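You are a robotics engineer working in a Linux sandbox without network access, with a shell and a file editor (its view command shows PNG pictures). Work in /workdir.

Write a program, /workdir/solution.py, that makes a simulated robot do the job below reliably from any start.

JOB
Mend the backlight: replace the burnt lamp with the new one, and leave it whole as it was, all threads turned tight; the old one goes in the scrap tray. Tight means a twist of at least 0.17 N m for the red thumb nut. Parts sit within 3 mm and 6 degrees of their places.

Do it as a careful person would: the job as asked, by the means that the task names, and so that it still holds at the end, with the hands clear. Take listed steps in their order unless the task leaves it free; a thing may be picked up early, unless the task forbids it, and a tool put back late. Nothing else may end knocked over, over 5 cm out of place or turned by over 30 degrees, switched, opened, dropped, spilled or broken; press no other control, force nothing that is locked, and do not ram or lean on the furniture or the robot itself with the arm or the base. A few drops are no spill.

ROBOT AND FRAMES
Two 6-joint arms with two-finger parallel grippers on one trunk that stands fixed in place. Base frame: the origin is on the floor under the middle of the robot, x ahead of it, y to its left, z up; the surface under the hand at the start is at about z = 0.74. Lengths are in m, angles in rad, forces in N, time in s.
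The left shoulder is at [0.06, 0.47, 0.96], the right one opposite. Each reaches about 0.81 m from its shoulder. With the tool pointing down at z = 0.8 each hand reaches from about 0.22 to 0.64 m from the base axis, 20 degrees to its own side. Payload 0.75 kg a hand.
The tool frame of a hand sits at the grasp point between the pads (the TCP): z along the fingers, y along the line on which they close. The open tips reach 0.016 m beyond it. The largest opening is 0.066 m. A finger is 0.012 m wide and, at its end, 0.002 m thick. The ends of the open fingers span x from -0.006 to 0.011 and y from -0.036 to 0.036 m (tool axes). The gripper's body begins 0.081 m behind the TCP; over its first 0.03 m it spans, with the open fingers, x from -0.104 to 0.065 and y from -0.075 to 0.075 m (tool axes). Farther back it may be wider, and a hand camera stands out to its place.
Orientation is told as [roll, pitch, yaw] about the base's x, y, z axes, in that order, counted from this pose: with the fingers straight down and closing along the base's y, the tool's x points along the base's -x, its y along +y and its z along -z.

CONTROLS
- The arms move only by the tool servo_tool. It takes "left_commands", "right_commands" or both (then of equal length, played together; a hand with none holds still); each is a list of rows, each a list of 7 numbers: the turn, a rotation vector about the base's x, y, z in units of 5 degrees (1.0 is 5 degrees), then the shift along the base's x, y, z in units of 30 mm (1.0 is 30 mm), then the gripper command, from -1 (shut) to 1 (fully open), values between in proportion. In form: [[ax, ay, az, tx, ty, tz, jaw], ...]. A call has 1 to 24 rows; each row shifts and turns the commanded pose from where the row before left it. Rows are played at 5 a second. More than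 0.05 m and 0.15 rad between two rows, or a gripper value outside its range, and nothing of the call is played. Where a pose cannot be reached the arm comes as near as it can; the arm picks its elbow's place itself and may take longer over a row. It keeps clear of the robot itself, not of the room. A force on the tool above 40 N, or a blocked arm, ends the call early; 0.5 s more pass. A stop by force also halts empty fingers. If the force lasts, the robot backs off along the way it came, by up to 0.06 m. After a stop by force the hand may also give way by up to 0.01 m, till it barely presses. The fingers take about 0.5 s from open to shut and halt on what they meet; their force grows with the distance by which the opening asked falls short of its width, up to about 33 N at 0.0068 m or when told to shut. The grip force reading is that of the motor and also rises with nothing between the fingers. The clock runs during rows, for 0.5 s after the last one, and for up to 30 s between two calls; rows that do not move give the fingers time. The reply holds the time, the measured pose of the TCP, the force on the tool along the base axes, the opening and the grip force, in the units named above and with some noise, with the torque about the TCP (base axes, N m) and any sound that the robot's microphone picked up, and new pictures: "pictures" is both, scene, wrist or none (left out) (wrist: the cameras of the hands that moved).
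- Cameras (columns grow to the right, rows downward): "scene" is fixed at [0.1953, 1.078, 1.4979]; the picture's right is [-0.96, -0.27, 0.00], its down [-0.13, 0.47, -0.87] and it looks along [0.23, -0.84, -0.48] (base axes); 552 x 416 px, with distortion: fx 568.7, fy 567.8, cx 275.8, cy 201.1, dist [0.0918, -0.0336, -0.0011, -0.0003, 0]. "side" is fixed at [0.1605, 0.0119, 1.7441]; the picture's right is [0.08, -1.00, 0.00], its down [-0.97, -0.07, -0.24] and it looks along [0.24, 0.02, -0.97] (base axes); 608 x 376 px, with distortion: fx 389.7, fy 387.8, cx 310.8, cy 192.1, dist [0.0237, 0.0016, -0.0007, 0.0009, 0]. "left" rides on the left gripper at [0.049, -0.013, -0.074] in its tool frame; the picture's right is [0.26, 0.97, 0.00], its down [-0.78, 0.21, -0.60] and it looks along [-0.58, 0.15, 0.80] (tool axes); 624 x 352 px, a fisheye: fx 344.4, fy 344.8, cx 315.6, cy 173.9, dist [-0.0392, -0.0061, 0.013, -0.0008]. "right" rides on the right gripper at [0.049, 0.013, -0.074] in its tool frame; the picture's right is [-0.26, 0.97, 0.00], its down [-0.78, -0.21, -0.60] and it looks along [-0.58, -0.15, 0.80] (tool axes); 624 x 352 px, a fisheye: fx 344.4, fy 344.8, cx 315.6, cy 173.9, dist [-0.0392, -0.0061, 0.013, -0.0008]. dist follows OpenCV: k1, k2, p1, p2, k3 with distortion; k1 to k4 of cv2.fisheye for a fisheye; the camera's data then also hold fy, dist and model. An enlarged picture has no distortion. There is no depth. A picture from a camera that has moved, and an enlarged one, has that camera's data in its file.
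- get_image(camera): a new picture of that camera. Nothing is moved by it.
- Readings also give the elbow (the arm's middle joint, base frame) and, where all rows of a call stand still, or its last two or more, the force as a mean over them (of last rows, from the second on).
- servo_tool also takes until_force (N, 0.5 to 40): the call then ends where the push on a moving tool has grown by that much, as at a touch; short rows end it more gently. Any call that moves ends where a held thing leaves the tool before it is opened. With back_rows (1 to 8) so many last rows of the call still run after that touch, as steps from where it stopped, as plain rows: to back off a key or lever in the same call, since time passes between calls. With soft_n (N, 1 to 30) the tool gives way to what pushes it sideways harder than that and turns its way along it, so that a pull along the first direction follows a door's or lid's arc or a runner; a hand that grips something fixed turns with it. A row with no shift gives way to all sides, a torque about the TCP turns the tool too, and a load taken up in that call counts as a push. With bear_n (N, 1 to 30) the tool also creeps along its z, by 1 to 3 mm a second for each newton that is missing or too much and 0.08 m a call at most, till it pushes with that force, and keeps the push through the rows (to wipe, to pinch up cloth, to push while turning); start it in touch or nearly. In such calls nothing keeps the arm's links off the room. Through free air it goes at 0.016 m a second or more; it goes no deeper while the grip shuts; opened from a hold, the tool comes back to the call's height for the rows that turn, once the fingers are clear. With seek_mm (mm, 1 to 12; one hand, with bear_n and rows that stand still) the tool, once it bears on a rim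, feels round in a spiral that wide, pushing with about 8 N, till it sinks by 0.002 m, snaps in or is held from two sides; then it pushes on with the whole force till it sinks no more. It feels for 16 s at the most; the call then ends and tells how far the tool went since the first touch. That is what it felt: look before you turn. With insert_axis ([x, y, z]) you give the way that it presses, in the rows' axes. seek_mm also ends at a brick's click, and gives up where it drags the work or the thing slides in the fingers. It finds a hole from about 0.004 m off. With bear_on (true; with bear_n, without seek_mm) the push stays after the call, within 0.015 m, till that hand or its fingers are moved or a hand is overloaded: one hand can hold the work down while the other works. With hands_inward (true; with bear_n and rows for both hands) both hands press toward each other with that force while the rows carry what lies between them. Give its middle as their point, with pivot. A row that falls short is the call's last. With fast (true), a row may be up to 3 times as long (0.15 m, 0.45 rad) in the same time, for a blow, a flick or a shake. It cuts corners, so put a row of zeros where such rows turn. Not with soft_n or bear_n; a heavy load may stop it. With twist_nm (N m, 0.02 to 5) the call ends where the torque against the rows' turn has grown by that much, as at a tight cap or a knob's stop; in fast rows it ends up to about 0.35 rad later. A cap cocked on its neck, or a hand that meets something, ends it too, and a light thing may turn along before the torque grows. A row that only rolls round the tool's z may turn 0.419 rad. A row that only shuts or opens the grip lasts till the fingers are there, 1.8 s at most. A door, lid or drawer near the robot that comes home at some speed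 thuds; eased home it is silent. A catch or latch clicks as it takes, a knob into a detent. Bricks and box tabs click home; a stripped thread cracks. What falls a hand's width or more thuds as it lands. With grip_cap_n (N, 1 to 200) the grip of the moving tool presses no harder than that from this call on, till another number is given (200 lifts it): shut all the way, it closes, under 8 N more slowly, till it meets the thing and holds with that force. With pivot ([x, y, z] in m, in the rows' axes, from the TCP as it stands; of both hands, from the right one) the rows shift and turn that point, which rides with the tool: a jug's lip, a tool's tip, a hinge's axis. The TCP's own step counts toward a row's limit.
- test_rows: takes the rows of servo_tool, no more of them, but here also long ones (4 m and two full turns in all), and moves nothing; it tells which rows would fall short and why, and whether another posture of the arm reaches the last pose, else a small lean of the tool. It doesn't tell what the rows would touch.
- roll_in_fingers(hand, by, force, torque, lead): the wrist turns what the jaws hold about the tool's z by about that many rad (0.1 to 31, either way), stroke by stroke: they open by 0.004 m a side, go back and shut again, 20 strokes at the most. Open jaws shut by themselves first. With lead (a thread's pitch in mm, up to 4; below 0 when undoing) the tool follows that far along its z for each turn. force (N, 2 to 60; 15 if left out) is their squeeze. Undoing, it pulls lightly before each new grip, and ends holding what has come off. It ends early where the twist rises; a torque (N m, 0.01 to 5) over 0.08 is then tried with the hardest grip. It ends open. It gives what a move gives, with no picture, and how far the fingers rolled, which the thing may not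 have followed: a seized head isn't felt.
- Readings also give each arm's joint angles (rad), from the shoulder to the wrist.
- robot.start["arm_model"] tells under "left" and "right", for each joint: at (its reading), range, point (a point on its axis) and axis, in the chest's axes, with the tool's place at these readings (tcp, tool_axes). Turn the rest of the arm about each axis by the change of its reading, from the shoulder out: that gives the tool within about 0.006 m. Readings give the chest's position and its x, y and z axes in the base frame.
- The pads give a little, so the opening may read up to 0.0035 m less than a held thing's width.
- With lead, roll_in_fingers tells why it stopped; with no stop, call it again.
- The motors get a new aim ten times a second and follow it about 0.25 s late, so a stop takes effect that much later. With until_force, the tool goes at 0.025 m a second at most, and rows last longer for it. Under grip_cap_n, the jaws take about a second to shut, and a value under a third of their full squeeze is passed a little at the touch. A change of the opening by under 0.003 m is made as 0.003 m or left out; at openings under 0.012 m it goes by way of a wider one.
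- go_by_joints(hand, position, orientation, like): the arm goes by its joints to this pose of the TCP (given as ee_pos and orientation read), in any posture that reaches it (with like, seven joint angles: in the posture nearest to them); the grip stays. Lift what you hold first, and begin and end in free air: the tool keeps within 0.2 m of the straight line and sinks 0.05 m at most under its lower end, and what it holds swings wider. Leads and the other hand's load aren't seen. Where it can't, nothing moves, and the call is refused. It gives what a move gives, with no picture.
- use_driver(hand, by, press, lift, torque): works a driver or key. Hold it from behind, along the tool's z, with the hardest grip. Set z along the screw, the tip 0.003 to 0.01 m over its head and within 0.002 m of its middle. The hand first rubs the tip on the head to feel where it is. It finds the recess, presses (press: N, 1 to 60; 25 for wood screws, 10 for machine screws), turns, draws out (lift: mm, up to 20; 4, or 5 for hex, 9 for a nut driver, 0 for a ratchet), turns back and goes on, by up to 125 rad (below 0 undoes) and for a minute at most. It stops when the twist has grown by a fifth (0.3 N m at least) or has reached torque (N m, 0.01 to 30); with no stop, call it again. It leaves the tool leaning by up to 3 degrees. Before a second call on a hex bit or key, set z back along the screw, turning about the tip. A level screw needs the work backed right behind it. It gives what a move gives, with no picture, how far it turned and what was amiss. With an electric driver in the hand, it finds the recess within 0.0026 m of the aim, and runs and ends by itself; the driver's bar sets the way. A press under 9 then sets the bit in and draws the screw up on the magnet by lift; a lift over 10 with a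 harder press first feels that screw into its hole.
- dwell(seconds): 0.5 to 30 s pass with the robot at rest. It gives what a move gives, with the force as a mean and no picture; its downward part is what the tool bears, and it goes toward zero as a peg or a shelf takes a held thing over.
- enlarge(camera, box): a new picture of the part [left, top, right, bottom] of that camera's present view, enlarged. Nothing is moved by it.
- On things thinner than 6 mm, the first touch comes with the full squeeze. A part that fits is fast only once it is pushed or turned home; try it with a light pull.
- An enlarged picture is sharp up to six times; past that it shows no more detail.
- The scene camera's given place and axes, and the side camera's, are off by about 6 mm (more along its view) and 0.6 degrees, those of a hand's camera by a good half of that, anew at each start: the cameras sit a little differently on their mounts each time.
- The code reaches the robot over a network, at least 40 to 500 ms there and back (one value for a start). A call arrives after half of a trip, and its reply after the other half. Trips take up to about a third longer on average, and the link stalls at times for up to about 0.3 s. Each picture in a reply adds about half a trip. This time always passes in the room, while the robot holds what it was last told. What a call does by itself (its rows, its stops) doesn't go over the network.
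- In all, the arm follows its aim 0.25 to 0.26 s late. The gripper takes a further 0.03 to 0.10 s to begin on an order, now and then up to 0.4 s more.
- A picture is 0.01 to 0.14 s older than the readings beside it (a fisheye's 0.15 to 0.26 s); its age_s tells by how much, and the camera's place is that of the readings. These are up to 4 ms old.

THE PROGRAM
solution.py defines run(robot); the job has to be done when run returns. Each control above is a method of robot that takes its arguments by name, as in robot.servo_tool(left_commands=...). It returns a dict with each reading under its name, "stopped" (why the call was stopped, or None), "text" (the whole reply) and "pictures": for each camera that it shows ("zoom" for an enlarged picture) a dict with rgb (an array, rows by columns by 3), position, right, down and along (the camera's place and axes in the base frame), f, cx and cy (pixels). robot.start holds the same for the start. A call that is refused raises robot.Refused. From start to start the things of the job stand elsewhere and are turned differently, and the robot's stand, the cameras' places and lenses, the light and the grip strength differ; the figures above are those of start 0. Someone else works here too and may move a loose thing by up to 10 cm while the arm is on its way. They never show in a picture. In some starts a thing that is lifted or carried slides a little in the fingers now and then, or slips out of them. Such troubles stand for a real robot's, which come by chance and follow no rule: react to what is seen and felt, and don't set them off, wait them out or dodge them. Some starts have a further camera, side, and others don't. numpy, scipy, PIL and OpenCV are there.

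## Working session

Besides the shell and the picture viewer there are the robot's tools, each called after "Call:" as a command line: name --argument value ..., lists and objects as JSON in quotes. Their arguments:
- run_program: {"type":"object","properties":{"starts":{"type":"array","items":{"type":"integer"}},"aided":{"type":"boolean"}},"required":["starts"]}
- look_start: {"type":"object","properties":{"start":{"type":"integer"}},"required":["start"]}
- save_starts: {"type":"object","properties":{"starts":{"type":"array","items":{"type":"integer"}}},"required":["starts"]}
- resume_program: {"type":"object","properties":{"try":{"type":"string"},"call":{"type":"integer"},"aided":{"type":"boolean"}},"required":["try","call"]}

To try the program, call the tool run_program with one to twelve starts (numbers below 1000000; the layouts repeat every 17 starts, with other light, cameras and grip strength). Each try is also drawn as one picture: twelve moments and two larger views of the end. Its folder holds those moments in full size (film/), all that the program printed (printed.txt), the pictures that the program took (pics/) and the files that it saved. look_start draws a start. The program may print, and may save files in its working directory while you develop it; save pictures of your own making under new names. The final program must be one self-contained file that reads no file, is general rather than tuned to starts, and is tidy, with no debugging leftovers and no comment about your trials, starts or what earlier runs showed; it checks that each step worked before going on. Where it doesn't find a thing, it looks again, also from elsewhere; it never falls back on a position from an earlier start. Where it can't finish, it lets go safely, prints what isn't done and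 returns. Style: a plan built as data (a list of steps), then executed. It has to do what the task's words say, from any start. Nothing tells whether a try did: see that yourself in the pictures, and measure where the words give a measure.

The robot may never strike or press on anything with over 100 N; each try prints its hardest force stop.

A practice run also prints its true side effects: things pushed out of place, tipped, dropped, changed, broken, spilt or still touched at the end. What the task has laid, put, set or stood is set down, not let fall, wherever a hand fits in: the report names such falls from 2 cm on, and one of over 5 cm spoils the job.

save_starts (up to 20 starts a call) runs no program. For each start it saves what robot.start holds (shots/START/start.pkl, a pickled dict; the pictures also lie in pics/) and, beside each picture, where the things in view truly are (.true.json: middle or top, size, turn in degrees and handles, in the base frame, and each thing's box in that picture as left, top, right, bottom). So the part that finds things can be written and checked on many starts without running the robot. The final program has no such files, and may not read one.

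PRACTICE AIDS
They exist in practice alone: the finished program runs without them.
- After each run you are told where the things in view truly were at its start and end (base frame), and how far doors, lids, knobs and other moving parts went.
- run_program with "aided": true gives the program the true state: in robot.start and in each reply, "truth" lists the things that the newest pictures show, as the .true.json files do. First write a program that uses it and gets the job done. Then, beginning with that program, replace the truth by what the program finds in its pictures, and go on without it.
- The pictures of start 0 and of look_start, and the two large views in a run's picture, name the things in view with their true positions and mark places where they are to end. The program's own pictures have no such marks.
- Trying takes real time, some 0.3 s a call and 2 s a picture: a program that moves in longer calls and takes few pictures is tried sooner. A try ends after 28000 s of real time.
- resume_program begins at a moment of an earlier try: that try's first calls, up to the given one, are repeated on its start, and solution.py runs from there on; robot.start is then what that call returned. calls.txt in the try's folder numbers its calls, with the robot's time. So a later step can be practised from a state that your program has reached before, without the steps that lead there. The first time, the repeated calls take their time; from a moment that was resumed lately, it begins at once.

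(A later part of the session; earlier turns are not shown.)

```bash
cd /workdir; ls; wc -l dev/*.py; cat build.sh; cat dev/p5_job.py
```

```text
__pycache__
build.sh
dev
mont.py
pics
rep.py
runs
shots
solution.py
start0
summ.py
view
    13 dev/a1.py
     6 dev/a10.py
    17 dev/a11.py
    26 dev/a12.py
    20 dev/a13.py
    27 dev/a14.py
    15 dev/a15.py
    11 dev/a16.py
    16 dev/a17.py
     9 dev/a18.py
    32 dev/a19.py
    12 dev/a2.py
     7 dev/a20.py
    19 dev/a21.py
     6 dev/a22.py
    15 dev/a23.py
    13 dev/a24.py
    17 dev/a25.py
    10 dev/a26.py
     8 dev/a27.py
    15 dev/a28.py
    22 dev/a29.py
    38 dev/a3.py
    30 dev/a4.py
    19 dev/a5.py
    75 dev/a6.py
    10 dev/a7.py
    11 dev/a8.py
    24 dev/a9.py
    37 dev/base0.py
    35 dev/cal.py
    37 dev/dbg.py
   104 dev/dbg2.py
    25 dev/e1.py
    25 dev/e10.py
    39 dev/e11.py
    20 dev/e12.py
    18 dev/e13.py
    29 dev/e14.py
    43 dev/e15.py
    25 dev/e16.py
    22 dev/e17.py
    14 dev/e18.py
    19 dev/e19.py
    31 dev/e2.py
    16 dev/e20.py
    14 dev/e21.py
    15 dev/e22.py
    12 dev/e23.py
    36 dev/e3.py
    28 dev/e4.py
    35 dev/e5.py
    18 dev/e6.py
    36 dev/e7.py
    12 dev/e8.py
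    23 dev/e9.py
    24 dev/kin0.py
    38 dev/lib.py
    92 dev/p1_geom.py
   212 dev/p2_vis.py
   368 dev/p3_arm.py
   186 dev/p4_shapes.py
   596 dev/p5_job.py
    11 dev/plot.py
   113 dev/vis0.py
  2951 total
#!/bin/bash
# usage: build.sh "python lines" [state.pkl] [experiment.py]
cd /workdir; cat dev/p1_geom.py dev/p2_vis.py dev/p3_arm.py dev/p4_shapes.py dev/p5_job.py dev/dbg.py dev/dbg2.py $3 > solution.py
echo "$1" >> solution.py
if [ -n "$2" ]; then echo "STATE='$(base64 -w0 $2)'" >> solution.py; python3 -c "import pickle;print('resume at call',pickle.load(open('$2','rb'))['n'])"; fi
python3 -m py_compile solution.py


# ---------------------------------------------------------------- the job

BOARD = 0.748  # top of the kit's board; both arms are calibrated against it
BOARD_HALF, BOARD_SHIFT = (0.160, 0.340), -0.230  # the board, in the frame of its rails
CRUISE = BOARD + 0.125
FINGERTIPS = DOWN @ shift(-PAD, 0, -TIP)  # the tool, from an upright frame between its fingertips
LOOKOUTS = [(0.43, -0.10), (0.43, 0.22), (0.43, -0.28), (0.43, 0.02), (0.52, 0.12), (0.52, -0.14),
            (0.43, 0.40), (0.33, 0.10), (0.33, -0.15), (0.52, 0.34)]
STUDIES = [(0.28, 0.0, 0.0), (0.22, -0.8, 0.0), (0.22, 1.4, 0.15), (0.20, 0.3, -0.15)]  # distance, yaw, pitch
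THREAD, SWING = 0.006, 2.8  # how far a nut rises till it is free; the wrist's roll to either side
TIGHT = 0.28  # N m as read: the 0.17 asked for, the wrist's friction and a margin


class Job:
    def __init__(self, robot):
        self.left, self.right = Arm(robot, "left"), Arm(robot, "right")
        self.base = Thing("backlight", whole_outline, brown, BASE, PILE_TOP, 0.024, patch=PLATE)
        self.rails = Thing("rails", rails_outline, wooden, RAILS, RAIL_TOP, patch=(RAILS[0], 0.005), offsets=(-RAILS[1], RAILS[1]))
        self.tray = Thing("scrap tray", tray_outline, yellow, TRAY, TRAY_TOP)
        self.new = Thing("new lamp", new_outline, bright, LAMP, LAMP_TOP, seat=shift(z=BASE_TOP))
        self.burnt = Thing("burnt lamp", burnt_outline, brown, LAMP, LAMP_TOP, seat=shift(z=BASE_TOP))
        self.pile = Thing("pile of frames", pile_outline, brown, PLATE, PILE, 0.005, seat=shift(z=BASE_TOP))
        self.near_nut, self.far_nut = (Thing("thumb nut", nut_outline, red, NUT, NUT_TOP, 0.0045, seat=shift(x, 0, PILE_TOP))
                                       for x in (-STUD, STUD))
        self.dress_base(True)
        self.rails.blocks = [(shift(y=y), (RAILS[0], 0.004), RAIL_TOP) for y in self.rails.offsets]
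        self.things = [self.base, self.rails, self.tray, self.new, self.burnt, self.pile, self.near_nut, self.far_nut]
        for part in (self.burnt, self.pile, self.near_nut, self.far_nut):
            part.mounted = True
        self.active, self.home, self.home_errors, self.work, self.shelf = None, None, None, None, None
        self.reserved, self.blocked = [], []  # bodies for places to be kept free, and for places found taken

    # -- what lies where

    def loose(self, apart_from=None):
        held = (self.left.held, self.right.held, apart_from)
        return [t for t in self.things if t.place is not None and not (t.mounted or t.lost or t in held)]

    def bodies(self, apart_from=None):
        return [body for thing in self.loose(apart_from) for body in thing.bodies(thing.place)] + self.blocked

    def board(self):
        """An upright frame at the board's middle, its y toward the rails."""
        rails = self.rails.level() @ turn(z=np.pi * (np.cos(yaw_of(self.rails.place)) < 0))
        return level(np.r_[apply(rails, (0, BOARD_SHIFT, 0))[:2], BOARD], yaw_of(rails))

    def spot(self, thing, cost, yaws=(0, np.pi / 4, np.pi / 2, -np.pi / 4), bodies=None, ample=0.025):
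        """The place on the board that best joins room for the thing with a low cost."""
        board, best = self.board(), (np.inf, None)
        grid = np.dstack(np.meshgrid(np.arange(-0.15, 0.071, 0.005), np.arange(-0.33, 0.331, 0.005))).reshape(-1, 2)
        points = grid @ board[:2, :2].T + board[:2, 3]
        bodies = self.bodies(thing) + self.reserved if bodies is None else bodies
        for yaw in yaws:
            margin = (BOARD_HALF - np.abs(grid) - np.abs(rotmat((0, 0, yaw - yaw_of(board)))[:2, :2]) @ thing.half).min(1)
            space = np.minimum(room(thing, points, yaw, bodies), margin + 0.01)
            score = cost(points) - 6 * np.minimum(space, ample) - 20 * np.minimum(space, 0.008)
            if score.min() < best[0]:
                best = score.min(), level(np.r_[points[score.argmin()], BOARD], yaw)
        return best[1]

    @staticmethod
    def strain(arm, points, limit):
        """A cost for points that lie farther from the shoulder than the limit, or too near it."""
        reach = np.linalg.norm(points - arm.points[1][:2] - arm.errors[6:8], axis=1)
        return 8 * np.maximum(reach - limit, 0) + 8 * np.maximum(0.3 - reach, 0)

    def spot_near(self, thing, place, arm):
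        return self.spot(thing, lambda points: np.linalg.norm(points - place[:2, 3], axis=1) / 3 + self.strain(arm, points, 0.53))

    def spot_between(self, thing, bodies):
        """A place that both hands reach."""
        return self.spot(thing, lambda points: sum(self.strain(arm, points, 0.562) for arm in (self.left, self.right)),
                         bodies=bodies)

    # -- looking

    def use(self, arm):
        """Gets the other arm out of the way."""
        other = self.right if arm is self.left else self.left
        if self.active is not arm:
            self.park(other)
            self.active = arm
        if arm.adrift:
            arm.rise(CRUISE + 0.03)
            arm.wake(arm.q)
        return arm

    def park(self, arm):
        side = np.sign(arm.points[1][1])
        goal = shift(0.31, side * 0.30, 1.06) @ DOWN
        if arm.adrift and arm.tool[2, 3] > CRUISE:
            arm.wake(arm.posture(goal))
        else:
            arm.travel(goal, CRUISE, 0.2)

    def nearer(self, point):
        return min((self.left, self.right), key=lambda arm: arm.reach(point))

    def find(self, thing):
        """Looks for the thing from one lookout after another, first from over its last place."""
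        points = [np.r_[point, BOARD] for point in LOOKOUTS]
        if thing.place is not None:
            points.sort(key=lambda point: norm(point - thing.place[:3, 3]))
            points.insert(0, np.r_[thing.place[:2, 3], BOARD])
        elif thing is self.rails:
            points.sort(key=lambda point: abs(point[1] - self.base.place[1, 3] - 0.2))
        for number, point in enumerate(points):
            arm = self.use(self.nearer(point))
            arm.travel(arm.overlook(point, 0.3 if thing.round else 0.42, 0.0), CRUISE, 0.2)
            fit = thing.search(arm.look(BOX_WIDE), BOARD, self.loose(thing))
            if fit is not None and self.confirm(thing, fit.place):
                return
        raise Failed("the %s is nowhere to be seen" % thing.name)

    def confirm(self, thing, place):
        """Takes a closer look at what seems to be the thing."""
        arm = self.use(self.left if thing is self.base else self.nearer(place[:3, 3]))
        distance = 0.36 if thing is self.rails else 0.12 + 1.5 * thing.half[0]
        arm.travel(arm.overlook(place[:3, 3], distance, arm.heading(place[:3, 3])), CRUISE, 0.2)
        if not arm.knows_seat:
            arm.learn_seat()
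        view = arm.look(BOX_WIDE)
        fit = thing.fit(view, thing.fit(view, place, 0.012, 0.006).place, 0.002)
        if fit.good(0.7):
            thing.take_place(fit.place)
        return fit.good(0.7)

    def sight(self, arm, thing, doubt=0.003, view=None):
        """Fits the thing where it should be; it counts as lost if it is not there."""
        view = view or arm.look()
        fit = thing.fit(view, thing.place, doubt, 0.0003 if thing.round else 0.002)
        if not fit.good(0.8):
            fit = thing.fit(view, thing.fit(view, thing.place, 0.01, 0.003).place, 0.002)
        if not fit.good(0.45 if thing is self.burnt else 0.65):
            thing.lost = True
            raise Failed("the %s is not where it was" % thing.name)
        thing.take_place(fit.place)
        return view

    def study(self, arm, thing, studies, doubt=0.0):
        """Calibrates the arm by looking at a thing that stands level on the board."""
        self.use(arm)
        thing.place = thing.level(BOARD)
        point = apply(thing.place, (0, 0, thing.top / 2))
        for distance, yaw, pitch in studies:
            goal = arm.overlook(point, distance, arm.heading(point) + yaw, pitch)
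            if goal is not None:
                arm.travel(goal, CRUISE + 0.02)
                if not arm.knows_seat:
                    arm.learn_seat()
                view = arm.look()
                fit = view.fit(thing.outline, thing.place, spread(doubt, 0, 0, 5 * doubt))
                if not fit.good(0.65, 40):
                    thing.lost = True
                    arm.loosen()
                    raise Failed("the %s is not where it was" % thing.name)
                arm.learn(view.slopes, fit)

    # -- gripping and carrying

    def tool_for(self, arm, thing, place, hold, bend=0.55):
        """The tool's pose that puts the held thing there with little roll of the wrist, or None."""
        goals = [(place @ turn(z=spin) @ inv(hold)) for spin in thing.spins]
        rolls = [(abs(q[5] - arm.q[5]) + abs(q[5]) / 2, n) for n, q in enumerate(arm.posture(goal, bend) for goal in goals) if q is not None]
        return goals[min(rolls)[1]] if rolls else None

    def choose_grip(self, arm, thing, goal=None, leans=(0, 0.09, 0.18, 0.27)):
        """The most upright hold that reaches the thing and the goal, as the tool's pose in the thing's frame."""
        place, bodies = thing.level(), [] if thing.mounted else self.bodies(thing)
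        for lean in leans:
            options = []
            for spin in thing.spins:
                grip = turn(z=spin) @ shift(z=thing.grip + 0.006 * lean) @ turn(y=-lean) @ FINGERTIPS
                q = arm.posture(place @ grip, 0.85)
                if q is not None and (goal is None or self.tool_for(arm, thing, goal, inv(grip), 0.85) is not None):
                    space = room(thing, place[None, :2, 3], yaw_of(place) + spin, bodies)[0]
                    options.append((abs(q[5]) - 150 * min(space, 0.015), spin, grip))
            if options:
                return min(options)[2]
        return None

    def headroom(self, arm, goal):
        """A height for the TCP that clears all things near its way to the goal."""
        way = np.linspace(arm.tool[:2, 3], goal[:2, 3], 20)
        tops = [top for body, half, top in self.bodies() if gaps(way, 0, (0, 0), body, half).min() < 0.1]
        return BOARD + max(tops, default=0) + 0.042

    def locate(self, arm, thing, doubt):
        if thing.mounted:
            self.sight(arm, self.base, doubt)
            thing.place = self.base.place @ thing.seat
        else:
            self.sight(arm, thing, doubt)

    def grip(self, arm, thing, grip):
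        """Comes down on the thing in two stages, looking at it from each, and shuts the fingers."""
        self.use(arm)
        over = thing.top - thing.grip + (NUT_TOP if thing is self.base else 0)
        arm.travel(shift(z=over + 0.055) @ thing.level() @ grip, CRUISE)
        self.locate(arm, thing, 0.005)
        arm.jaws(2 * (thing.half[1] + SPARE))
        arm.glide(arm.nearest(shift(z=min(over, PILE) + 0.012) @ thing.level() @ grip), 0.06)
        self.locate(arm, thing, 0.002)
        goal = thing.level() @ grip
        arm.settle(arm.nearest(shift(z=arm.tool[2, 3] - goal[2, 3]) @ goal), 0.002, 0.01, 5)
        arm.glide(goal, 0.04)
        arm.settle(goal, 0.001, tries=6)
        self.shut(arm, thing, grip)

    def shut(self, arm, thing, grip):
        arm.relax()
        arm.jaws(0.0)
        if abs(arm.width - 2 * min(thing.half[1], PLATE[1]) + 0.001) > 0.004:
            raise Failed("the fingers missed the %s" % thing.name)
        along = (inv(arm.tool) @ thing.place)[:3, 3] - inv(grip)[:3, 3]
        arm.held, arm.hold = thing, pose(along * [1, 0, 1]) @ inv(grip)

    def lift(self, arm, height):
        arm.glide(arm.nearest(shift(z=height) @ arm.tool), 0.025)
        arm.held.mounted = False
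        self.check_hold(arm)

    def check_hold(self, arm, box=BOX_WIDE):
        """Sees that the thing is still in the fingers, and how it sits there."""
        view = arm.look(box)
        if arm.width < 2 * arm.held.half[1] - 0.006 or not arm.in_hand(view, 0.003).good(0.5):
            raise Failed("the %s has slipped" % arm.held.name)
        return view

    def release(self, arm):
        thing = arm.held
        thing.place, arm.held = arm.tool @ arm.hold, None
        arm.relax()
        arm.jaws(2 * (thing.half[1] + SPARE))
        arm.glide(arm.nearest(shift(z=thing.top + 0.045) @ arm.tool), 0.05)

    def carry(self, arm, place, height):
        """Takes the held thing to that height over the place."""
        goal = self.tool_for(arm, arm.held, place, arm.hold)
        if goal is None:
            raise Failed("the %s hand cannot take the %s there" % (arm.side, arm.held.name))
        arm.travel(shift(z=height) @ goal, self.headroom(arm, goal), 0.1)

    def set_down(self, arm, place):
        thing = arm.held
        self.carry(arm, place, 0.015)
        self.check_hold(arm)
        if arm.press(self.tool_for(arm, thing, place, arm.hold, 0.42), 0.004) > 0.009:
            self.blocked.append((place, thing.half, thing.top))
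            raise Failed("something lies under the %s" % thing.name)
        self.release(arm)
        thing.place[2, 3] = place[2, 3]
        self.sight(arm, thing)

    def bring(self, thing, place, arm):
        """Has this arm pick the thing up for the place; the other hands it over where it must."""
        if self.choose_grip(arm, thing, place) is None:
< truncated lines 345-367 >
... self.base, STUDIES)
        self.study(self.right, self.base, STUDIES[:2])
        if not (self.left.knows_seat and self.right.knows_seat):
            raise Failed("the fingers are not to be made out")

    def find_the_rest(self):
        for thing in (self.tray, self.new, self.rails):
            if thing.place is None:
                self.find(thing)
                if thing is self.tray and self.nearer(thing.place[:3, 3]) is self.right:
                    self.study(self.right, self.tray, STUDIES[1:3], 0.01)

    def lay_out(self):
        """Chooses where the backlight is worked on and where its frames rest meanwhile."""
        self.home, self.home_errors, yaw = self.base.level(), self.left.errors, yaw_of(self.base.place)
        ends = [self.home[:2, 0] * x for x in (-STUD, STUD)]
        fixed = [body for thing in (self.rails, self.tray) for body in thing.bodies(thing.place)]
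        self.work = self.spot(self.base, lambda points: np.linalg.norm(points - self.home[:2, 3], axis=1) / 2 + sum(
            self.strain(self.left, points + end, 0.53) for end in ends), [yaw], fixed, 0.015)
        self.reserved = self.base.bodies(self.work)
        rails, far = self.board() @ shift(y=-BOARD_SHIFT, z=RAIL_TOP), np.arange(-0.11, 0.101, 0.005)
        places = [rails @ shift(x, y) @ turn(z=-np.pi / 2) for x in far for y in (0, 0.008, 0.016)]
        points = np.array([place[:2, 3] for place in places])
        space = room(self.pile, points, yaw_of(places[0]), self.reserved)
        cost = np.linalg.norm(points - self.work[:2, 3], axis=1) + self.strain(self.left, points, 0.52)
        self.shelf = places[(cost - 6 * np.minimum(space, 0.025)).argmin()]
        between = self.spot_between(self.burnt, fixed + self.reserved)
        self.reserved = self.reserved + self.pile.bodies(self.shelf) + self.burnt.bodies(between)

    def lay_lamp_ready(self):
        way = [body for t in (0, 0.33, 0.67) for body in self.base.bodies(pose(t * (self.work - self.home)[:3, 3]) @ self.home)]
        place = self.spot(self.new, lambda points: np.linalg.norm(points - self.work[:2, 3], axis=1) / 3 + self.strain(
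            self.left, points, 0.5), bodies=self.bodies(self.new) + self.reserved + way)
        self.bring(self.new, place, self.left)
        self.set_down(self.left, place)

    def slide_backlight(self, goal, within):
        arm = self.left
        for allowed in (within, within, 1.5 * within, 0.01):
            miss = gap(self.base.level(), goal)
            if norm(miss[:2]) < allowed and abs(miss[5]) < 10 * allowed:
                return
            grip = self.choose_grip(arm, self.base, goal)
            if grip is None:
                raise Failed("the backlight is out of reach")
            self.grip(arm, self.base, grip)
            arm.shove(shift(z=self.base.place[2, 3] - goal[2, 3]) @ goal @ inv(arm.hold))
            self.release(arm)
            self.sight(arm, self.base, 0.004)
        raise Failed("the backlight does not stay where it is put")

    def draw_near(self):
        self.slide_backlight(self.work, 0.006)
        self.left.loosen()
        self.study(self.left, self.base, STUDIES[1:])

    def push_back(self):
        self.left.errors = self.home_errors
        self.slide_backlight(self.home, 0.002)

    def nut_height(self, nut, guess, view=None):
        """Sights the backlight and the nut on it; tells how far the nut stands over the frame."""
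        view = self.sight(self.left, self.base, 0.002, view)
        view.doubt = spread(1e-5, 1e-5, 1e-5, 1e-5)
        fit = nut.fit(view, self.base.place @ nut.seat @ shift(z=guess), 0.0002)
        if not fit.good(0.6):
            raise Failed("the thumb nut is not to be seen on its stud")
        return (inv(self.base.place @ nut.seat) @ fit.place)[2, 3]

    def round_nut(self, nut, height):
        """The tool's pose, as it is rolled now, with its axis on the stud and the fingers round the nut."""
        point = apply(self.base.place @ nut.seat, (0, 0, height + nut.grip + TIP))
        return level(point, yaw_of(self.left.tool @ DOWN)) @ DOWN

    def straddle(self, nut, roll):
        arm, point = self.use(self.left), apply(self.base.place @ nut.seat, (0, 0, 0.055))
        arm.travel(level(point, arm.heading(point) + roll) @ DOWN, CRUISE)
        arm.jaws(2 * (NUT[1] + SPARE))
        height = self.nut_height(nut, THREAD / 2)
        arm.settle(self.round_nut(nut, height + 0.02), 0.0015, 0.004)
        arm.glide(self.round_nut(nut, height), 0.04)
        return self.nut_height(nut, height)

    def pinch(self, nut, height):
        self.left.settle(self.round_nut(nut, height), 0.001)
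        self.left.jaws(0.0)
        if abs(self.left.width - 2 * NUT[1] + 0.001) > 0.0025:
            raise Failed("the fingers missed the thumb nut")

    def stroke(self, nut, height, roll):
        """Turns the nut by one swing of the wrist and swings back; tells the nut's new height."""
        arm = self.left
        self.pinch(nut, height)
        arm.roll(roll)
        arm.jaws(2 * (NUT[1] + SPARE))
        arm.roll(-roll)
        return self.nut_height(nut, height + 0.0003 * roll)

    def take_off_nut(self, nut):
        arm = self.left
        if nut.mounted:
            height = self.straddle(nut, -SWING)
            heights = [height]
            while sum(height > THREAD - 0.001 for height in heights) < 3:
                if len(heights) > 14:
                    raise Failed("the thumb nut does not come off")
                heights.append(self.stroke(nut, heights[-1], SWING))
            nut.place = level(apply(self.base.place @ nut.seat, (0, 0, THREAD)), yaw_of(arm.tool @ DOWN))
            grip = shift(z=nut.grip) @ FINGERTIPS
            arm.settle(nut.place @ grip, 0.0008)
            self.shut(arm, nut, grip)
            self.lift(arm, 0.015)
            self.set_down(arm, self.spot_near(nut, nut.place, arm))

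    def dress_base(self, whole):
        """Sets how the base looks and what of it is in a hand's way, with its frames or without."""
        base = self.base
        base.outline, base.colour, base.patch, base.top = (
            (whole_outline, brown, PLATE, PILE_TOP) if whole else (base_edges, dark, BASE, BASE_TOP))
        tower = (PLATE, PILE_TOP + THREAD + NUT_TOP) if whole else ((STUD + 0.003, 0.003), STUD_TOP)
        base.blocks = [(np.eye(4), BASE, BASE_TOP), (np.eye(4), *tower)]

    def take_off_pile(self):
        if self.pile.mounted:
            self.pile.place = self.base.place @ self.pile.seat
            self.pick(self.left, self.pile, self.shelf)
            self.dress_base(False)
            self.set_down(self.left, self.shelf)

    def scrap_lamp(self):
        if self.burnt.mounted:
            self.burnt.place = self.base.place @ self.burnt.seat
        arm = self.nearer(self.tray.place[:3, 3])
        self.bring(self.burnt, self.tray.level(BOARD + TRAY_FLOOR), arm)
        self.carry(arm, self.tray.level(BOARD), 0.07)
        self.sight(arm, self.tray, 0.005, self.check_hold(arm))
        self.set_down(arm, self.tray.level(BOARD + TRAY_FLOOR))
        if not self.tray.covers(self.burnt.place):
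            raise Failed("the burnt lamp is not in the tray")

    def over_seat(self, arm):
        """The held part's pose from its seat; the pile hides the base, so for it the readings must do."""
        if arm.held is not self.pile:
            self.sight(arm, self.base, 0.002)
        return inv(self.base.place @ arm.held.seat) @ arm.tool @ arm.hold

    def dip(self, arm, tips, hover, aside=(0, 0, 0)):
        """Lines the held part up over pins whose tips stand so high above its seat, and lowers it on them."""
        thing = arm.held
        for _ in range(2):
            view = self.check_hold(arm)
            if thing is not self.pile:
                self.sight(arm, self.base, 0.002, view)
            goal = self.tool_for(arm, thing, self.base.place @ thing.seat @ shift(z=tips), arm.hold, 0.42) @ pose(aside)
            arm.aim(goal, hover)
        arm.dip(goal[2, 3] - (0.009 if thing is self.pile else 0.007))

    def thread_on(self, arm, tips):
        """Gets the held part started on its pins; after a miss it tries a little to each side."""
        enough = tips - (0.0045 if arm.held is self.pile else 0.003)
        for x, y in ((0, 0), (0, 0), (1, 0), (-1, 0), (0, 1), (0, -1)):
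            self.dip(arm, tips, 0.005, (0.0015 * x, 0.0015 * y, 0))
            if self.over_seat(arm)[2, 3] < enough - 0.0005:
                return
            arm.wiggle()
            if self.over_seat(arm)[2, 3] < enough:
                return
            arm.glide(shift(z=0.007) @ arm.tool, 0.03)
        raise Failed("the %s does not go on" % arm.held.name)

    def fit_lamp(self):
        arm, lamp = self.left, self.new
        self.pick(arm, lamp, self.base.place @ lamp.seat)
        self.carry(arm, self.base.place @ lamp.seat, 0.075)
        self.sight(arm, self.base, 0.003, self.check_hold(arm))
        self.carry(arm, self.base.place @ lamp.seat, 0.014)
        self.thread_on(arm, PIN_TOP - BASE_TOP)
        arm.press(self.tool_for(arm, lamp, self.base.place @ lamp.seat, arm.hold, 0.42), 0.003)
        self.release(arm)
        view = self.sight(arm, self.base)
        self.sight(arm, lamp, 0.002, view)
        self.check_seated(lamp)

    def check_seated(self, part):
        miss = inv(self.base.place @ part.seat) @ part.place
        if norm(miss[:3, 3]) > 0.002 or abs(wrap(yaw_of(miss), np.pi)) > 0.04:
            raise Failed("the %s does not sit in its place" % part.name)
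        part.mounted = True

    def refit_pile(self):
        arm, pile, tips = self.use(self.left), self.pile, STUD_TOP - BASE_TOP
        seat = self.base.place @ pile.seat
        grip = self.choose_grip(arm, pile, seat)
        arm.travel(shift(z=tips + 0.005) @ self.tool_for(arm, pile, seat, inv(grip)), CRUISE)
        self.sight(arm, self.base, 0.002)
        self.pick(arm, pile, seat)
        self.carry(arm, self.base.place @ pile.seat, tips + 0.016)
        self.thread_on(arm, tips)
        goal = self.tool_for(arm, pile, self.base.place @ pile.seat, arm.hold, 0.42)
        for height in (0.04, 0.028, 0.016, 0.006):
            if arm.press(shift(z=height) @ goal, 0.0) > 0.005:
                raise Failed("the frames jam on the studs")
        arm.press(goal, 0.003)
        self.release(arm)
        self.dress_base(True)
        self.sight(arm, self.base)
        pile.mounted = True

    def put_on_nut(self, nut):
        """First rests the nut on the stud's tip, which shows how deep it sits in the fingers."""
        arm, tip = self.left, STUD_TOP - PILE_TOP
        self.pick(arm, nut, self.base.place @ nut.seat)
        self.carry(arm, self.base.place @ nut.seat, tip + 0.014)
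        self.dip(arm, tip, 0.008, (0, 0.007, 0))
        view = self.sight(arm, self.base, 0.002)
        rest = inv(self.base.place @ nut.seat) @ arm.tool @ arm.hold
        rest[2, 3], view.doubt = tip, spread(1e-5, 1e-5, 1e-5, 1e-5)
        fit = nut.fit(view, self.base.place @ nut.seat @ rest, 0.003, 1e-5)
        if fit.good(0.6):
            arm.hold = pose((inv(arm.tool) @ fit.place)[:3, 3], arm.hold)
        arm.glide(shift(z=0.006) @ arm.tool, 0.03)
        self.thread_on(arm, tip)
        self.release(arm)
        if abs(self.nut_height(nut, THREAD) - THREAD) > 0.002:
            raise Failed("the thumb nut does not sit on its stud")
        nut.mounted = True

    def tighten(self, nut):
        arm, height = self.left, self.straddle(nut, SWING)
        for number in range(14):
            if height > 0.002:
                height = self.stroke(nut, height, -SWING)
                continue
            self.pinch(nut, height)
            tight = arm.wind(-SWING, TIGHT - 0.015 * max(number - 9, 0))
            arm.relax()
            arm.jaws(2 * (NUT[1] + SPARE))
            if tight:
                return arm.rise(CRUISE)
            arm.roll(SWING)
            height = self.nut_height(nut, height)
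        raise Failed("the thumb nut does not get tight")

    def clear_hands(self):
        for arm in (self.left, self.right):
            arm.jaws(OPEN)
            self.park(arm)

    # -- troubles

    def let_go(self):
        """Sets down what a hand holds, frees the hands and lifts them."""
        for arm in (self.left, self.right):
            thing = arm.held
            if thing is not None and arm.width < 2 * min(thing.half[1], PLATE[1]) - 0.006:
                thing.place, thing.lost, thing.mounted, arm.held = arm.tool @ arm.hold, True, False, None
            elif thing is self.base or thing is not None and thing.mounted:
                self.release(arm)
            elif thing is not None:
                self.use(arm)
                self.set_down(arm, self.shelf if thing is self.pile else self.spot_near(thing, arm.tool, arm))
            if arm.tool[2, 3] < CRUISE:
                arm.jaws(min(arm.width + 2 * SPARE, OPEN))
                arm.rise(CRUISE, 0.05)
            arm.jaws(OPEN)

    def recover(self):
        self.let_go()
        for thing in self.things:
            if thing.lost:
                self.find(thing)

    def attempt(self, what, step, names):
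        """Does a step; after a trouble it puts things in order and tries the step again."""
        for number in range(6):
            try:
                if number:
                    self.recover()
                step(self, *(getattr(self, name) for name in names))
                return True
            except (Failed, self.left.robot.Refused) as trouble:
                print("%s: %s" % (what, trouble))
        return False


PLAN = [
    ("find the backlight", Job.find_backlight),
    ("calibrate the arms", Job.calibrate),
    ("find the other things", Job.find_the_rest),
    ("lay out the work", Job.lay_out),
    ("lay the new lamp ready", Job.lay_lamp_ready),
    ("draw the backlight within easy reach", Job.draw_near),
    ("take off the near thumb nut", Job.take_off_nut, "near_nut"),
    ("take off the far thumb nut", Job.take_off_nut, "far_nut"),
    ("lift the frames off the studs", Job.take_off_pile),
    ("put the burnt lamp in the scrap tray", Job.scrap_lamp),
    ("set the new lamp on its pins", Job.fit_lamp),
    ("put the frames back on the studs", Job.refit_pile),
    ("put the near thumb nut on its stud", Job.put_on_nut, "near_nut"),
    ("screw it down tight", Job.tighten, "near_nut"),
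    ("put the far thumb nut on its stud", Job.put_on_nut, "far_nut"),
    ("screw it down tight", Job.tighten, "far_nut"),
    ("slide the backlight back to its place", Job.push_back),
    ("clear the hands", Job.clear_hands),
]


def run(robot):
    job = Job(robot)
    for number, (what, step, *names) in enumerate(PLAN):
        if not job.attempt(what, step, names):
            job.attempt("let go", Job.let_go, ())
            print("Not done:", "; ".join(entry[0] for entry in PLAN[number:]))
            return
    print("The backlight is mended.")
```

```bash
cd /workdir; cat dev/p4_shapes.py; cat dev/p1_geom.py
```

```text
# ---------------------------------------------------------------- the parts (x along a part, z up from its foot)

BASE, BASE_TOP = (0.095, 0.045), 0.016
STUD, STUD_TOP, PIN, PIN_TOP = 0.068, 0.075, 0.036, 0.0223
PLATE, WINDOW, PILE = (0.080, 0.028), (0.050, 0.022), 0.048  # the pile: reflector, diffuser, pane and frame
PILE_TOP = BASE_TOP + PILE
LAMP, LAMP_TOP = (0.043, 0.017), 0.010
NUT, NUT_TOP = (0.012, 0.012), 0.014
TRAY, TRAY_TOP, TRAY_FLOOR = (0.075, 0.055), 0.025, 0.004
RAILS, RAIL_TOP = (0.140, 0.045), 0.008
SPARE = 0.007  # between an open finger and the part


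def block(half, low, high, x=0.0):
    return (x - half[0], -half[1], low), (x + half[0], half[1], high)


def frame_edges(top, eye, others=()):
    """Outline of the wooden frame whose top face lies at that height."""
    (a, b), (c, d), low, high = PLATE, np.add(WINDOW, 0.001), top - 0.012, top - 0.001
    bars = [((-a, -b, low), (a, -d, high)), ((-a, d, low), (a, b, high)),
            ((-a, -b, low), (-c, b, high)), ((c, -b, low), (a, b, high))]
    edges = box_edges("warm", PLATE, low - 0.0005, top, eye, 0.00075)
    edges += box_edges("warm", np.subtract(WINDOW, 0.00007), low - 0.001, top, eye, 0.0017, hole=True)
    return unhidden(edges, eye, bars + list(others))


def base_edges(eye, others=()):
    return unhidden(box_edges("slate", np.subtract(BASE, 0.0002), 0, BASE_TOP, eye, 0.0012, walls=False), eye, others)


def whole_outline(eye):
    nuts = [block((0.013, 0.013), PILE_TOP, PILE_TOP + 0.02, x) for x in (-STUD, STUD)]
    return frame_edges(PILE_TOP, eye, nuts) + base_edges(eye, nuts + [block(PLATE, BASE_TOP, PILE_TOP)])


def pile_outline(eye):
    return frame_edges(PILE, eye)


def lamp_edges(eye, burnt):
    half = np.subtract(LAMP, 0.0002)
    edges = box_edges("tan", half, 0, LAMP_TOP, eye) if burnt else box_edges("light", half, LAMP_TOP, LAMP_TOP, eye)
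    edges += [round_edge("light", (x, 0), 0.0025, LAMP_TOP, LAMP_TOP, eye, hole=True, n=16) for x in (-PIN, PIN)]
    if norm(eye) < 0.22:
        for diode in [(0.012 * i, 0.009 * j) for i in range(-2, 3) for j in (-1, 0, 1) if abs(i) == 2 or not burnt]:
            edges += box_edges("dark" if burnt else "warm", (0.0025, 0.0025), 0.0107, 0.0111, eye, centre=diode)
    return edges


def new_outline(eye):
    return lamp_edges(eye, False)


def burnt_outline(eye):
    return lamp_edges(eye, True)


def nut_outline(eye):
    """The far part of the nut's rim; its near wall mirrors the room."""
    cue, P, tangent, outward = round_edge("red", (0, 0), 0.01183, 0.0129, 0.0129, eye, n=120)
    far = outward @ eye < 0.25 * norm(eye[:2])
    return [(cue, P[far], tangent[far], outward[far])]


def tray_outline(eye):
    return box_edges("warm", TRAY, 0, TRAY_TOP, eye, 0.001, walls=False, step=0.004)


def rails_outline(eye):
    return [edge for y in (-RAILS[1], RAILS[1])
            for edge in box_edges("warm", (RAILS[0], 0.004), 0, RAIL_TOP, eye, centre=(0, y), step=0.005)]


# Where a part may be, from the logarithms of red, green and blue on a map seen from above.

MAP_STEP = 0.0015
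MAP = np.dstack(np.meshgrid(np.arange(0.17, 0.68, MAP_STEP), np.arange(-0.62, 0.62, MAP_STEP)))


def disc(size):
    return cv2.getStructuringElement(cv2.MORPH_ELLIPSE, (int(size / MAP_STEP) | 1,) * 2)


def brown(r, g, b):
    return [(r - g > low) & (r - g < 0.75) & (g - b > 0.1) & (g - b < r - g + 0.4) for low in (0.06, 0.15)]


def red(r, g, b):
    return [(r - g > low) & (g - b < 0.6 * (r - g)) for low in (0.55, 0.8)]


def yellow(r, g, b):
    return [(r - g < 0.35) & (g - b > r - g + low) & (r - g > -0.12) for low in (0.2, 0.35)]


def bright(r, g, b):
    return [(r > r.max() - less) & (r - g < 0.25) for less in (0.08, 0.16, 0.28, 0.45)]


def dark(r, g, b):
    return [g < g.max() - less for less in (0.6, 0.9, 1.2)]


def wooden(r, g, b):
    return [(cv2.morphologyEx(r - b, cv2.MORPH_TOPHAT, disc(0.025)) > 0.18) & (r - g < 0.3)]


class Thing:
    """A part of the kit: how it looks, how it is gripped and where it was last seen."""

    def __init__(self, name, outline, colour, half, top, grip=0.003, seat=None, patch=None, offsets=(0,)):
        self.name, self.outline, self.colour, self.half, self.top = name, outline, colour, half, top
        self.grip, self.seat = grip, seat  # the fingertips over its foot; its place on the backlight's base
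        self.patch, self.offsets = patch or half, offsets  # its coloured patch, and its middle from there
        self.round = half == NUT
        self.rough = 0.0003 if self.round else 0.0
        self.spins = np.arange(0, 2 * np.pi, np.pi / 6 if self.round else np.pi)
        self.blocks = [(np.eye(4), half, top)]  # what a hand must keep clear of
        self.place, self.mounted, self.lost = None, False, False

    def level(self, height=None):
        return level(np.r_[self.place[:2, 3], height or self.place[2, 3]], yaw_of(self.place))

    def corners(self):
        return [(x * self.half[0], y * self.half[1], z) for x in (-1, 1) for y in (-1, 1) for z in (0, self.top)]

    def bodies(self, place):
        return [(place @ offset, half, top) for offset, half, top in self.blocks]

    def fit(self, view, place, doubt=0.003, height=0.002):
        yaw = 0.0 if self.round else min(10 * doubt, 0.08)
        return view.fit(self.outline, level(place[:3, 3], yaw_of(place)), spread(doubt, height, 0.004, yaw), self.rough)

    def guesses(self, view, floor):
        """Places of the patches that have the thing's colour and size, the likeliest first."""
        uv = view.project(apply(inv(view.camera), np.dstack([MAP, np.full(MAP.shape[:2], floor + self.top)])))
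        shown, found, places = view.sees(uv), [], []
        for mask in self.colour(*cv2.split(sample(view.logs, uv) * shown[..., None])):
            mask = cv2.morphologyEx((mask & shown).astype(np.uint8), cv2.MORPH_CLOSE, disc(0.007))
            for contour in cv2.findContours(mask, cv2.RETR_LIST, cv2.CHAIN_APPROX_SIMPLE)[0]:
                middle, size, angle = cv2.minAreaRect(contour)
                yaw = np.radians(angle) + (size[0] < size[1]) * np.pi / 2
                misfit = np.abs(np.log((np.sort(size)[::-1] * MAP_STEP / 2 + 0.004) / np.add(self.patch, 0.004))).max()
                place = level(np.r_[MAP[0, 0] + np.multiply(middle, MAP_STEP), floor], yaw)
                found += [(misfit, place @ shift(y=y)) for y in self.offsets if misfit < 0.35]
        for _, place in sorted(found, key=lambda entry: entry[0]):
            if all(norm((place - other)[:2, 3]) > 0.006 for other in places):
                places.append(place)
        return places[:6]

    def search(self, view, floor, others=()):
        """The best fit anywhere in the picture, apart from the other things; or None."""
        fits = [self.fit(view, self.fit(view, place, 0.005).place, 0.002) for place in self.guesses(view, floor)]
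        fits = [fit for fit in fits if fit.good(0.75) and not any(other.covers(fit.place) for other in others)
                and abs(fit.place[2, 3] - floor) < 0.01 + np.sqrt(view.doubt[2, 2])]
        return max(fits, key=lambda fit: fit.share, default=None)

    def covers(self, place):
        return self.place is not None and (np.abs((inv(self.place) @ place)[:2, 3]) < self.half).all()

    def take_place(self, place):
        """Takes over a fitted place, turned end for end if that keeps its former heading."""
        flip = self.place is not None and abs(wrap(yaw_of(place) - yaw_of(self.place))) > np.pi / 2
        self.place, self.lost = place @ turn(z=np.pi * flip), False


def gaps(points, yaw, half, body, body_half):
    """Gaps between a rectangle, put at each of these points, and a body's rectangle."""
    A, B = rotmat((0, 0, yaw))[:2, :2], rotmat((0, 0, yaw_of(body)))[:2, :2]
    axes = np.hstack([A, B])
    return (np.abs((points - body[:2, 3]) @ axes) - np.abs(axes.T @ A) @ half - np.abs(axes.T @ B) @ body_half).max(-1)


def room(thing, points, yaw, bodies):
    """The least gap that the thing, with open fingers round it, would leave to these bodies."""
    least = np.ones(len(points))
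    for body, half, top in bodies:
        least = np.minimum(least, gaps(points, yaw, thing.half, body, half))
        over = min(top - thing.grip, 0.05)
        if over > -0.003:
            hand = 0.008 + 0.3 * over, min(thing.half[1] + SPARE, OPEN / 2) + 0.004 + 0.85 * over
            least = np.minimum(least, gaps(points, yaw, hand, body, half))
    return least
import cv2
import numpy as np
from scipy.spatial.transform import Rotation


class Failed(Exception):
    """A step could not be done."""


class Stopped(Failed):
    """The robot ended a move early."""


# ---------------------------------------------------------------- poses

def rotmat(v):
    return cv2.Rodrigues(np.asarray(v, float))[0]


def rotvec(R):
    return Rotation.from_matrix(R[:3, :3]).as_rotvec()


def pose(p=(0, 0, 0), R=None):
    T = np.eye(4)
    T[:3, 3] = p
    if R is not None:
        T[:3, :3] = R[:3, :3]
    return T


def shift(x=0.0, y=0.0, z=0.0):
    return pose((x, y, z))


def turn(x=0.0, y=0.0, z=0.0):
    return pose(R=rotmat((x, y, z)))


def level(p, yaw):
    return pose(p, rotmat((0, 0, yaw)))


def twist(x):
    return pose(x[:3], rotmat(x[3:]))


def untwist(T):
    return np.r_[T[:3, 3], rotvec(T)]


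def inv(T):
    return pose(-T[:3, :3].T @ T[:3, 3], T[:3, :3].T)


def apply(T, P):
    return np.asarray(P, float) @ T[:3, :3].T + T[:3, 3]


def adjoint(T):
    """Maps a small motion given in the frame T into the frame that T is given in."""
    R = T[:3, :3]
    return np.block([[R, np.cross(T[:3, 3], R.T).T], [np.zeros((3, 3)), R]])


def gap(T, goal):
    """Shift and turn, in the outer axes, that take T to the goal."""
    return np.r_[goal[:3, 3] - T[:3, 3], rotvec(goal[:3, :3] @ T[:3, :3].T)]


def yaw_of(T):
    return np.arctan2(T[1, 0] - T[0, 1], T[0, 0] + T[1, 1])


def tilt_of(T):
    return np.arccos(np.clip(T[2, 2], -1, 1))


def wrap(angle, period=2 * np.pi):
    return (angle + period / 2) % period - period / 2


def norm(v):
    return float(np.linalg.norm(v))


def spread(xy, z, tilt, yaw):
    """Covariance of a pose in its own frame."""
    return np.diag(np.square([xy, xy, z, tilt, tilt, yaw]))


DOWN = pose(R=np.diag([-1.0, 1.0, -1.0]))
```

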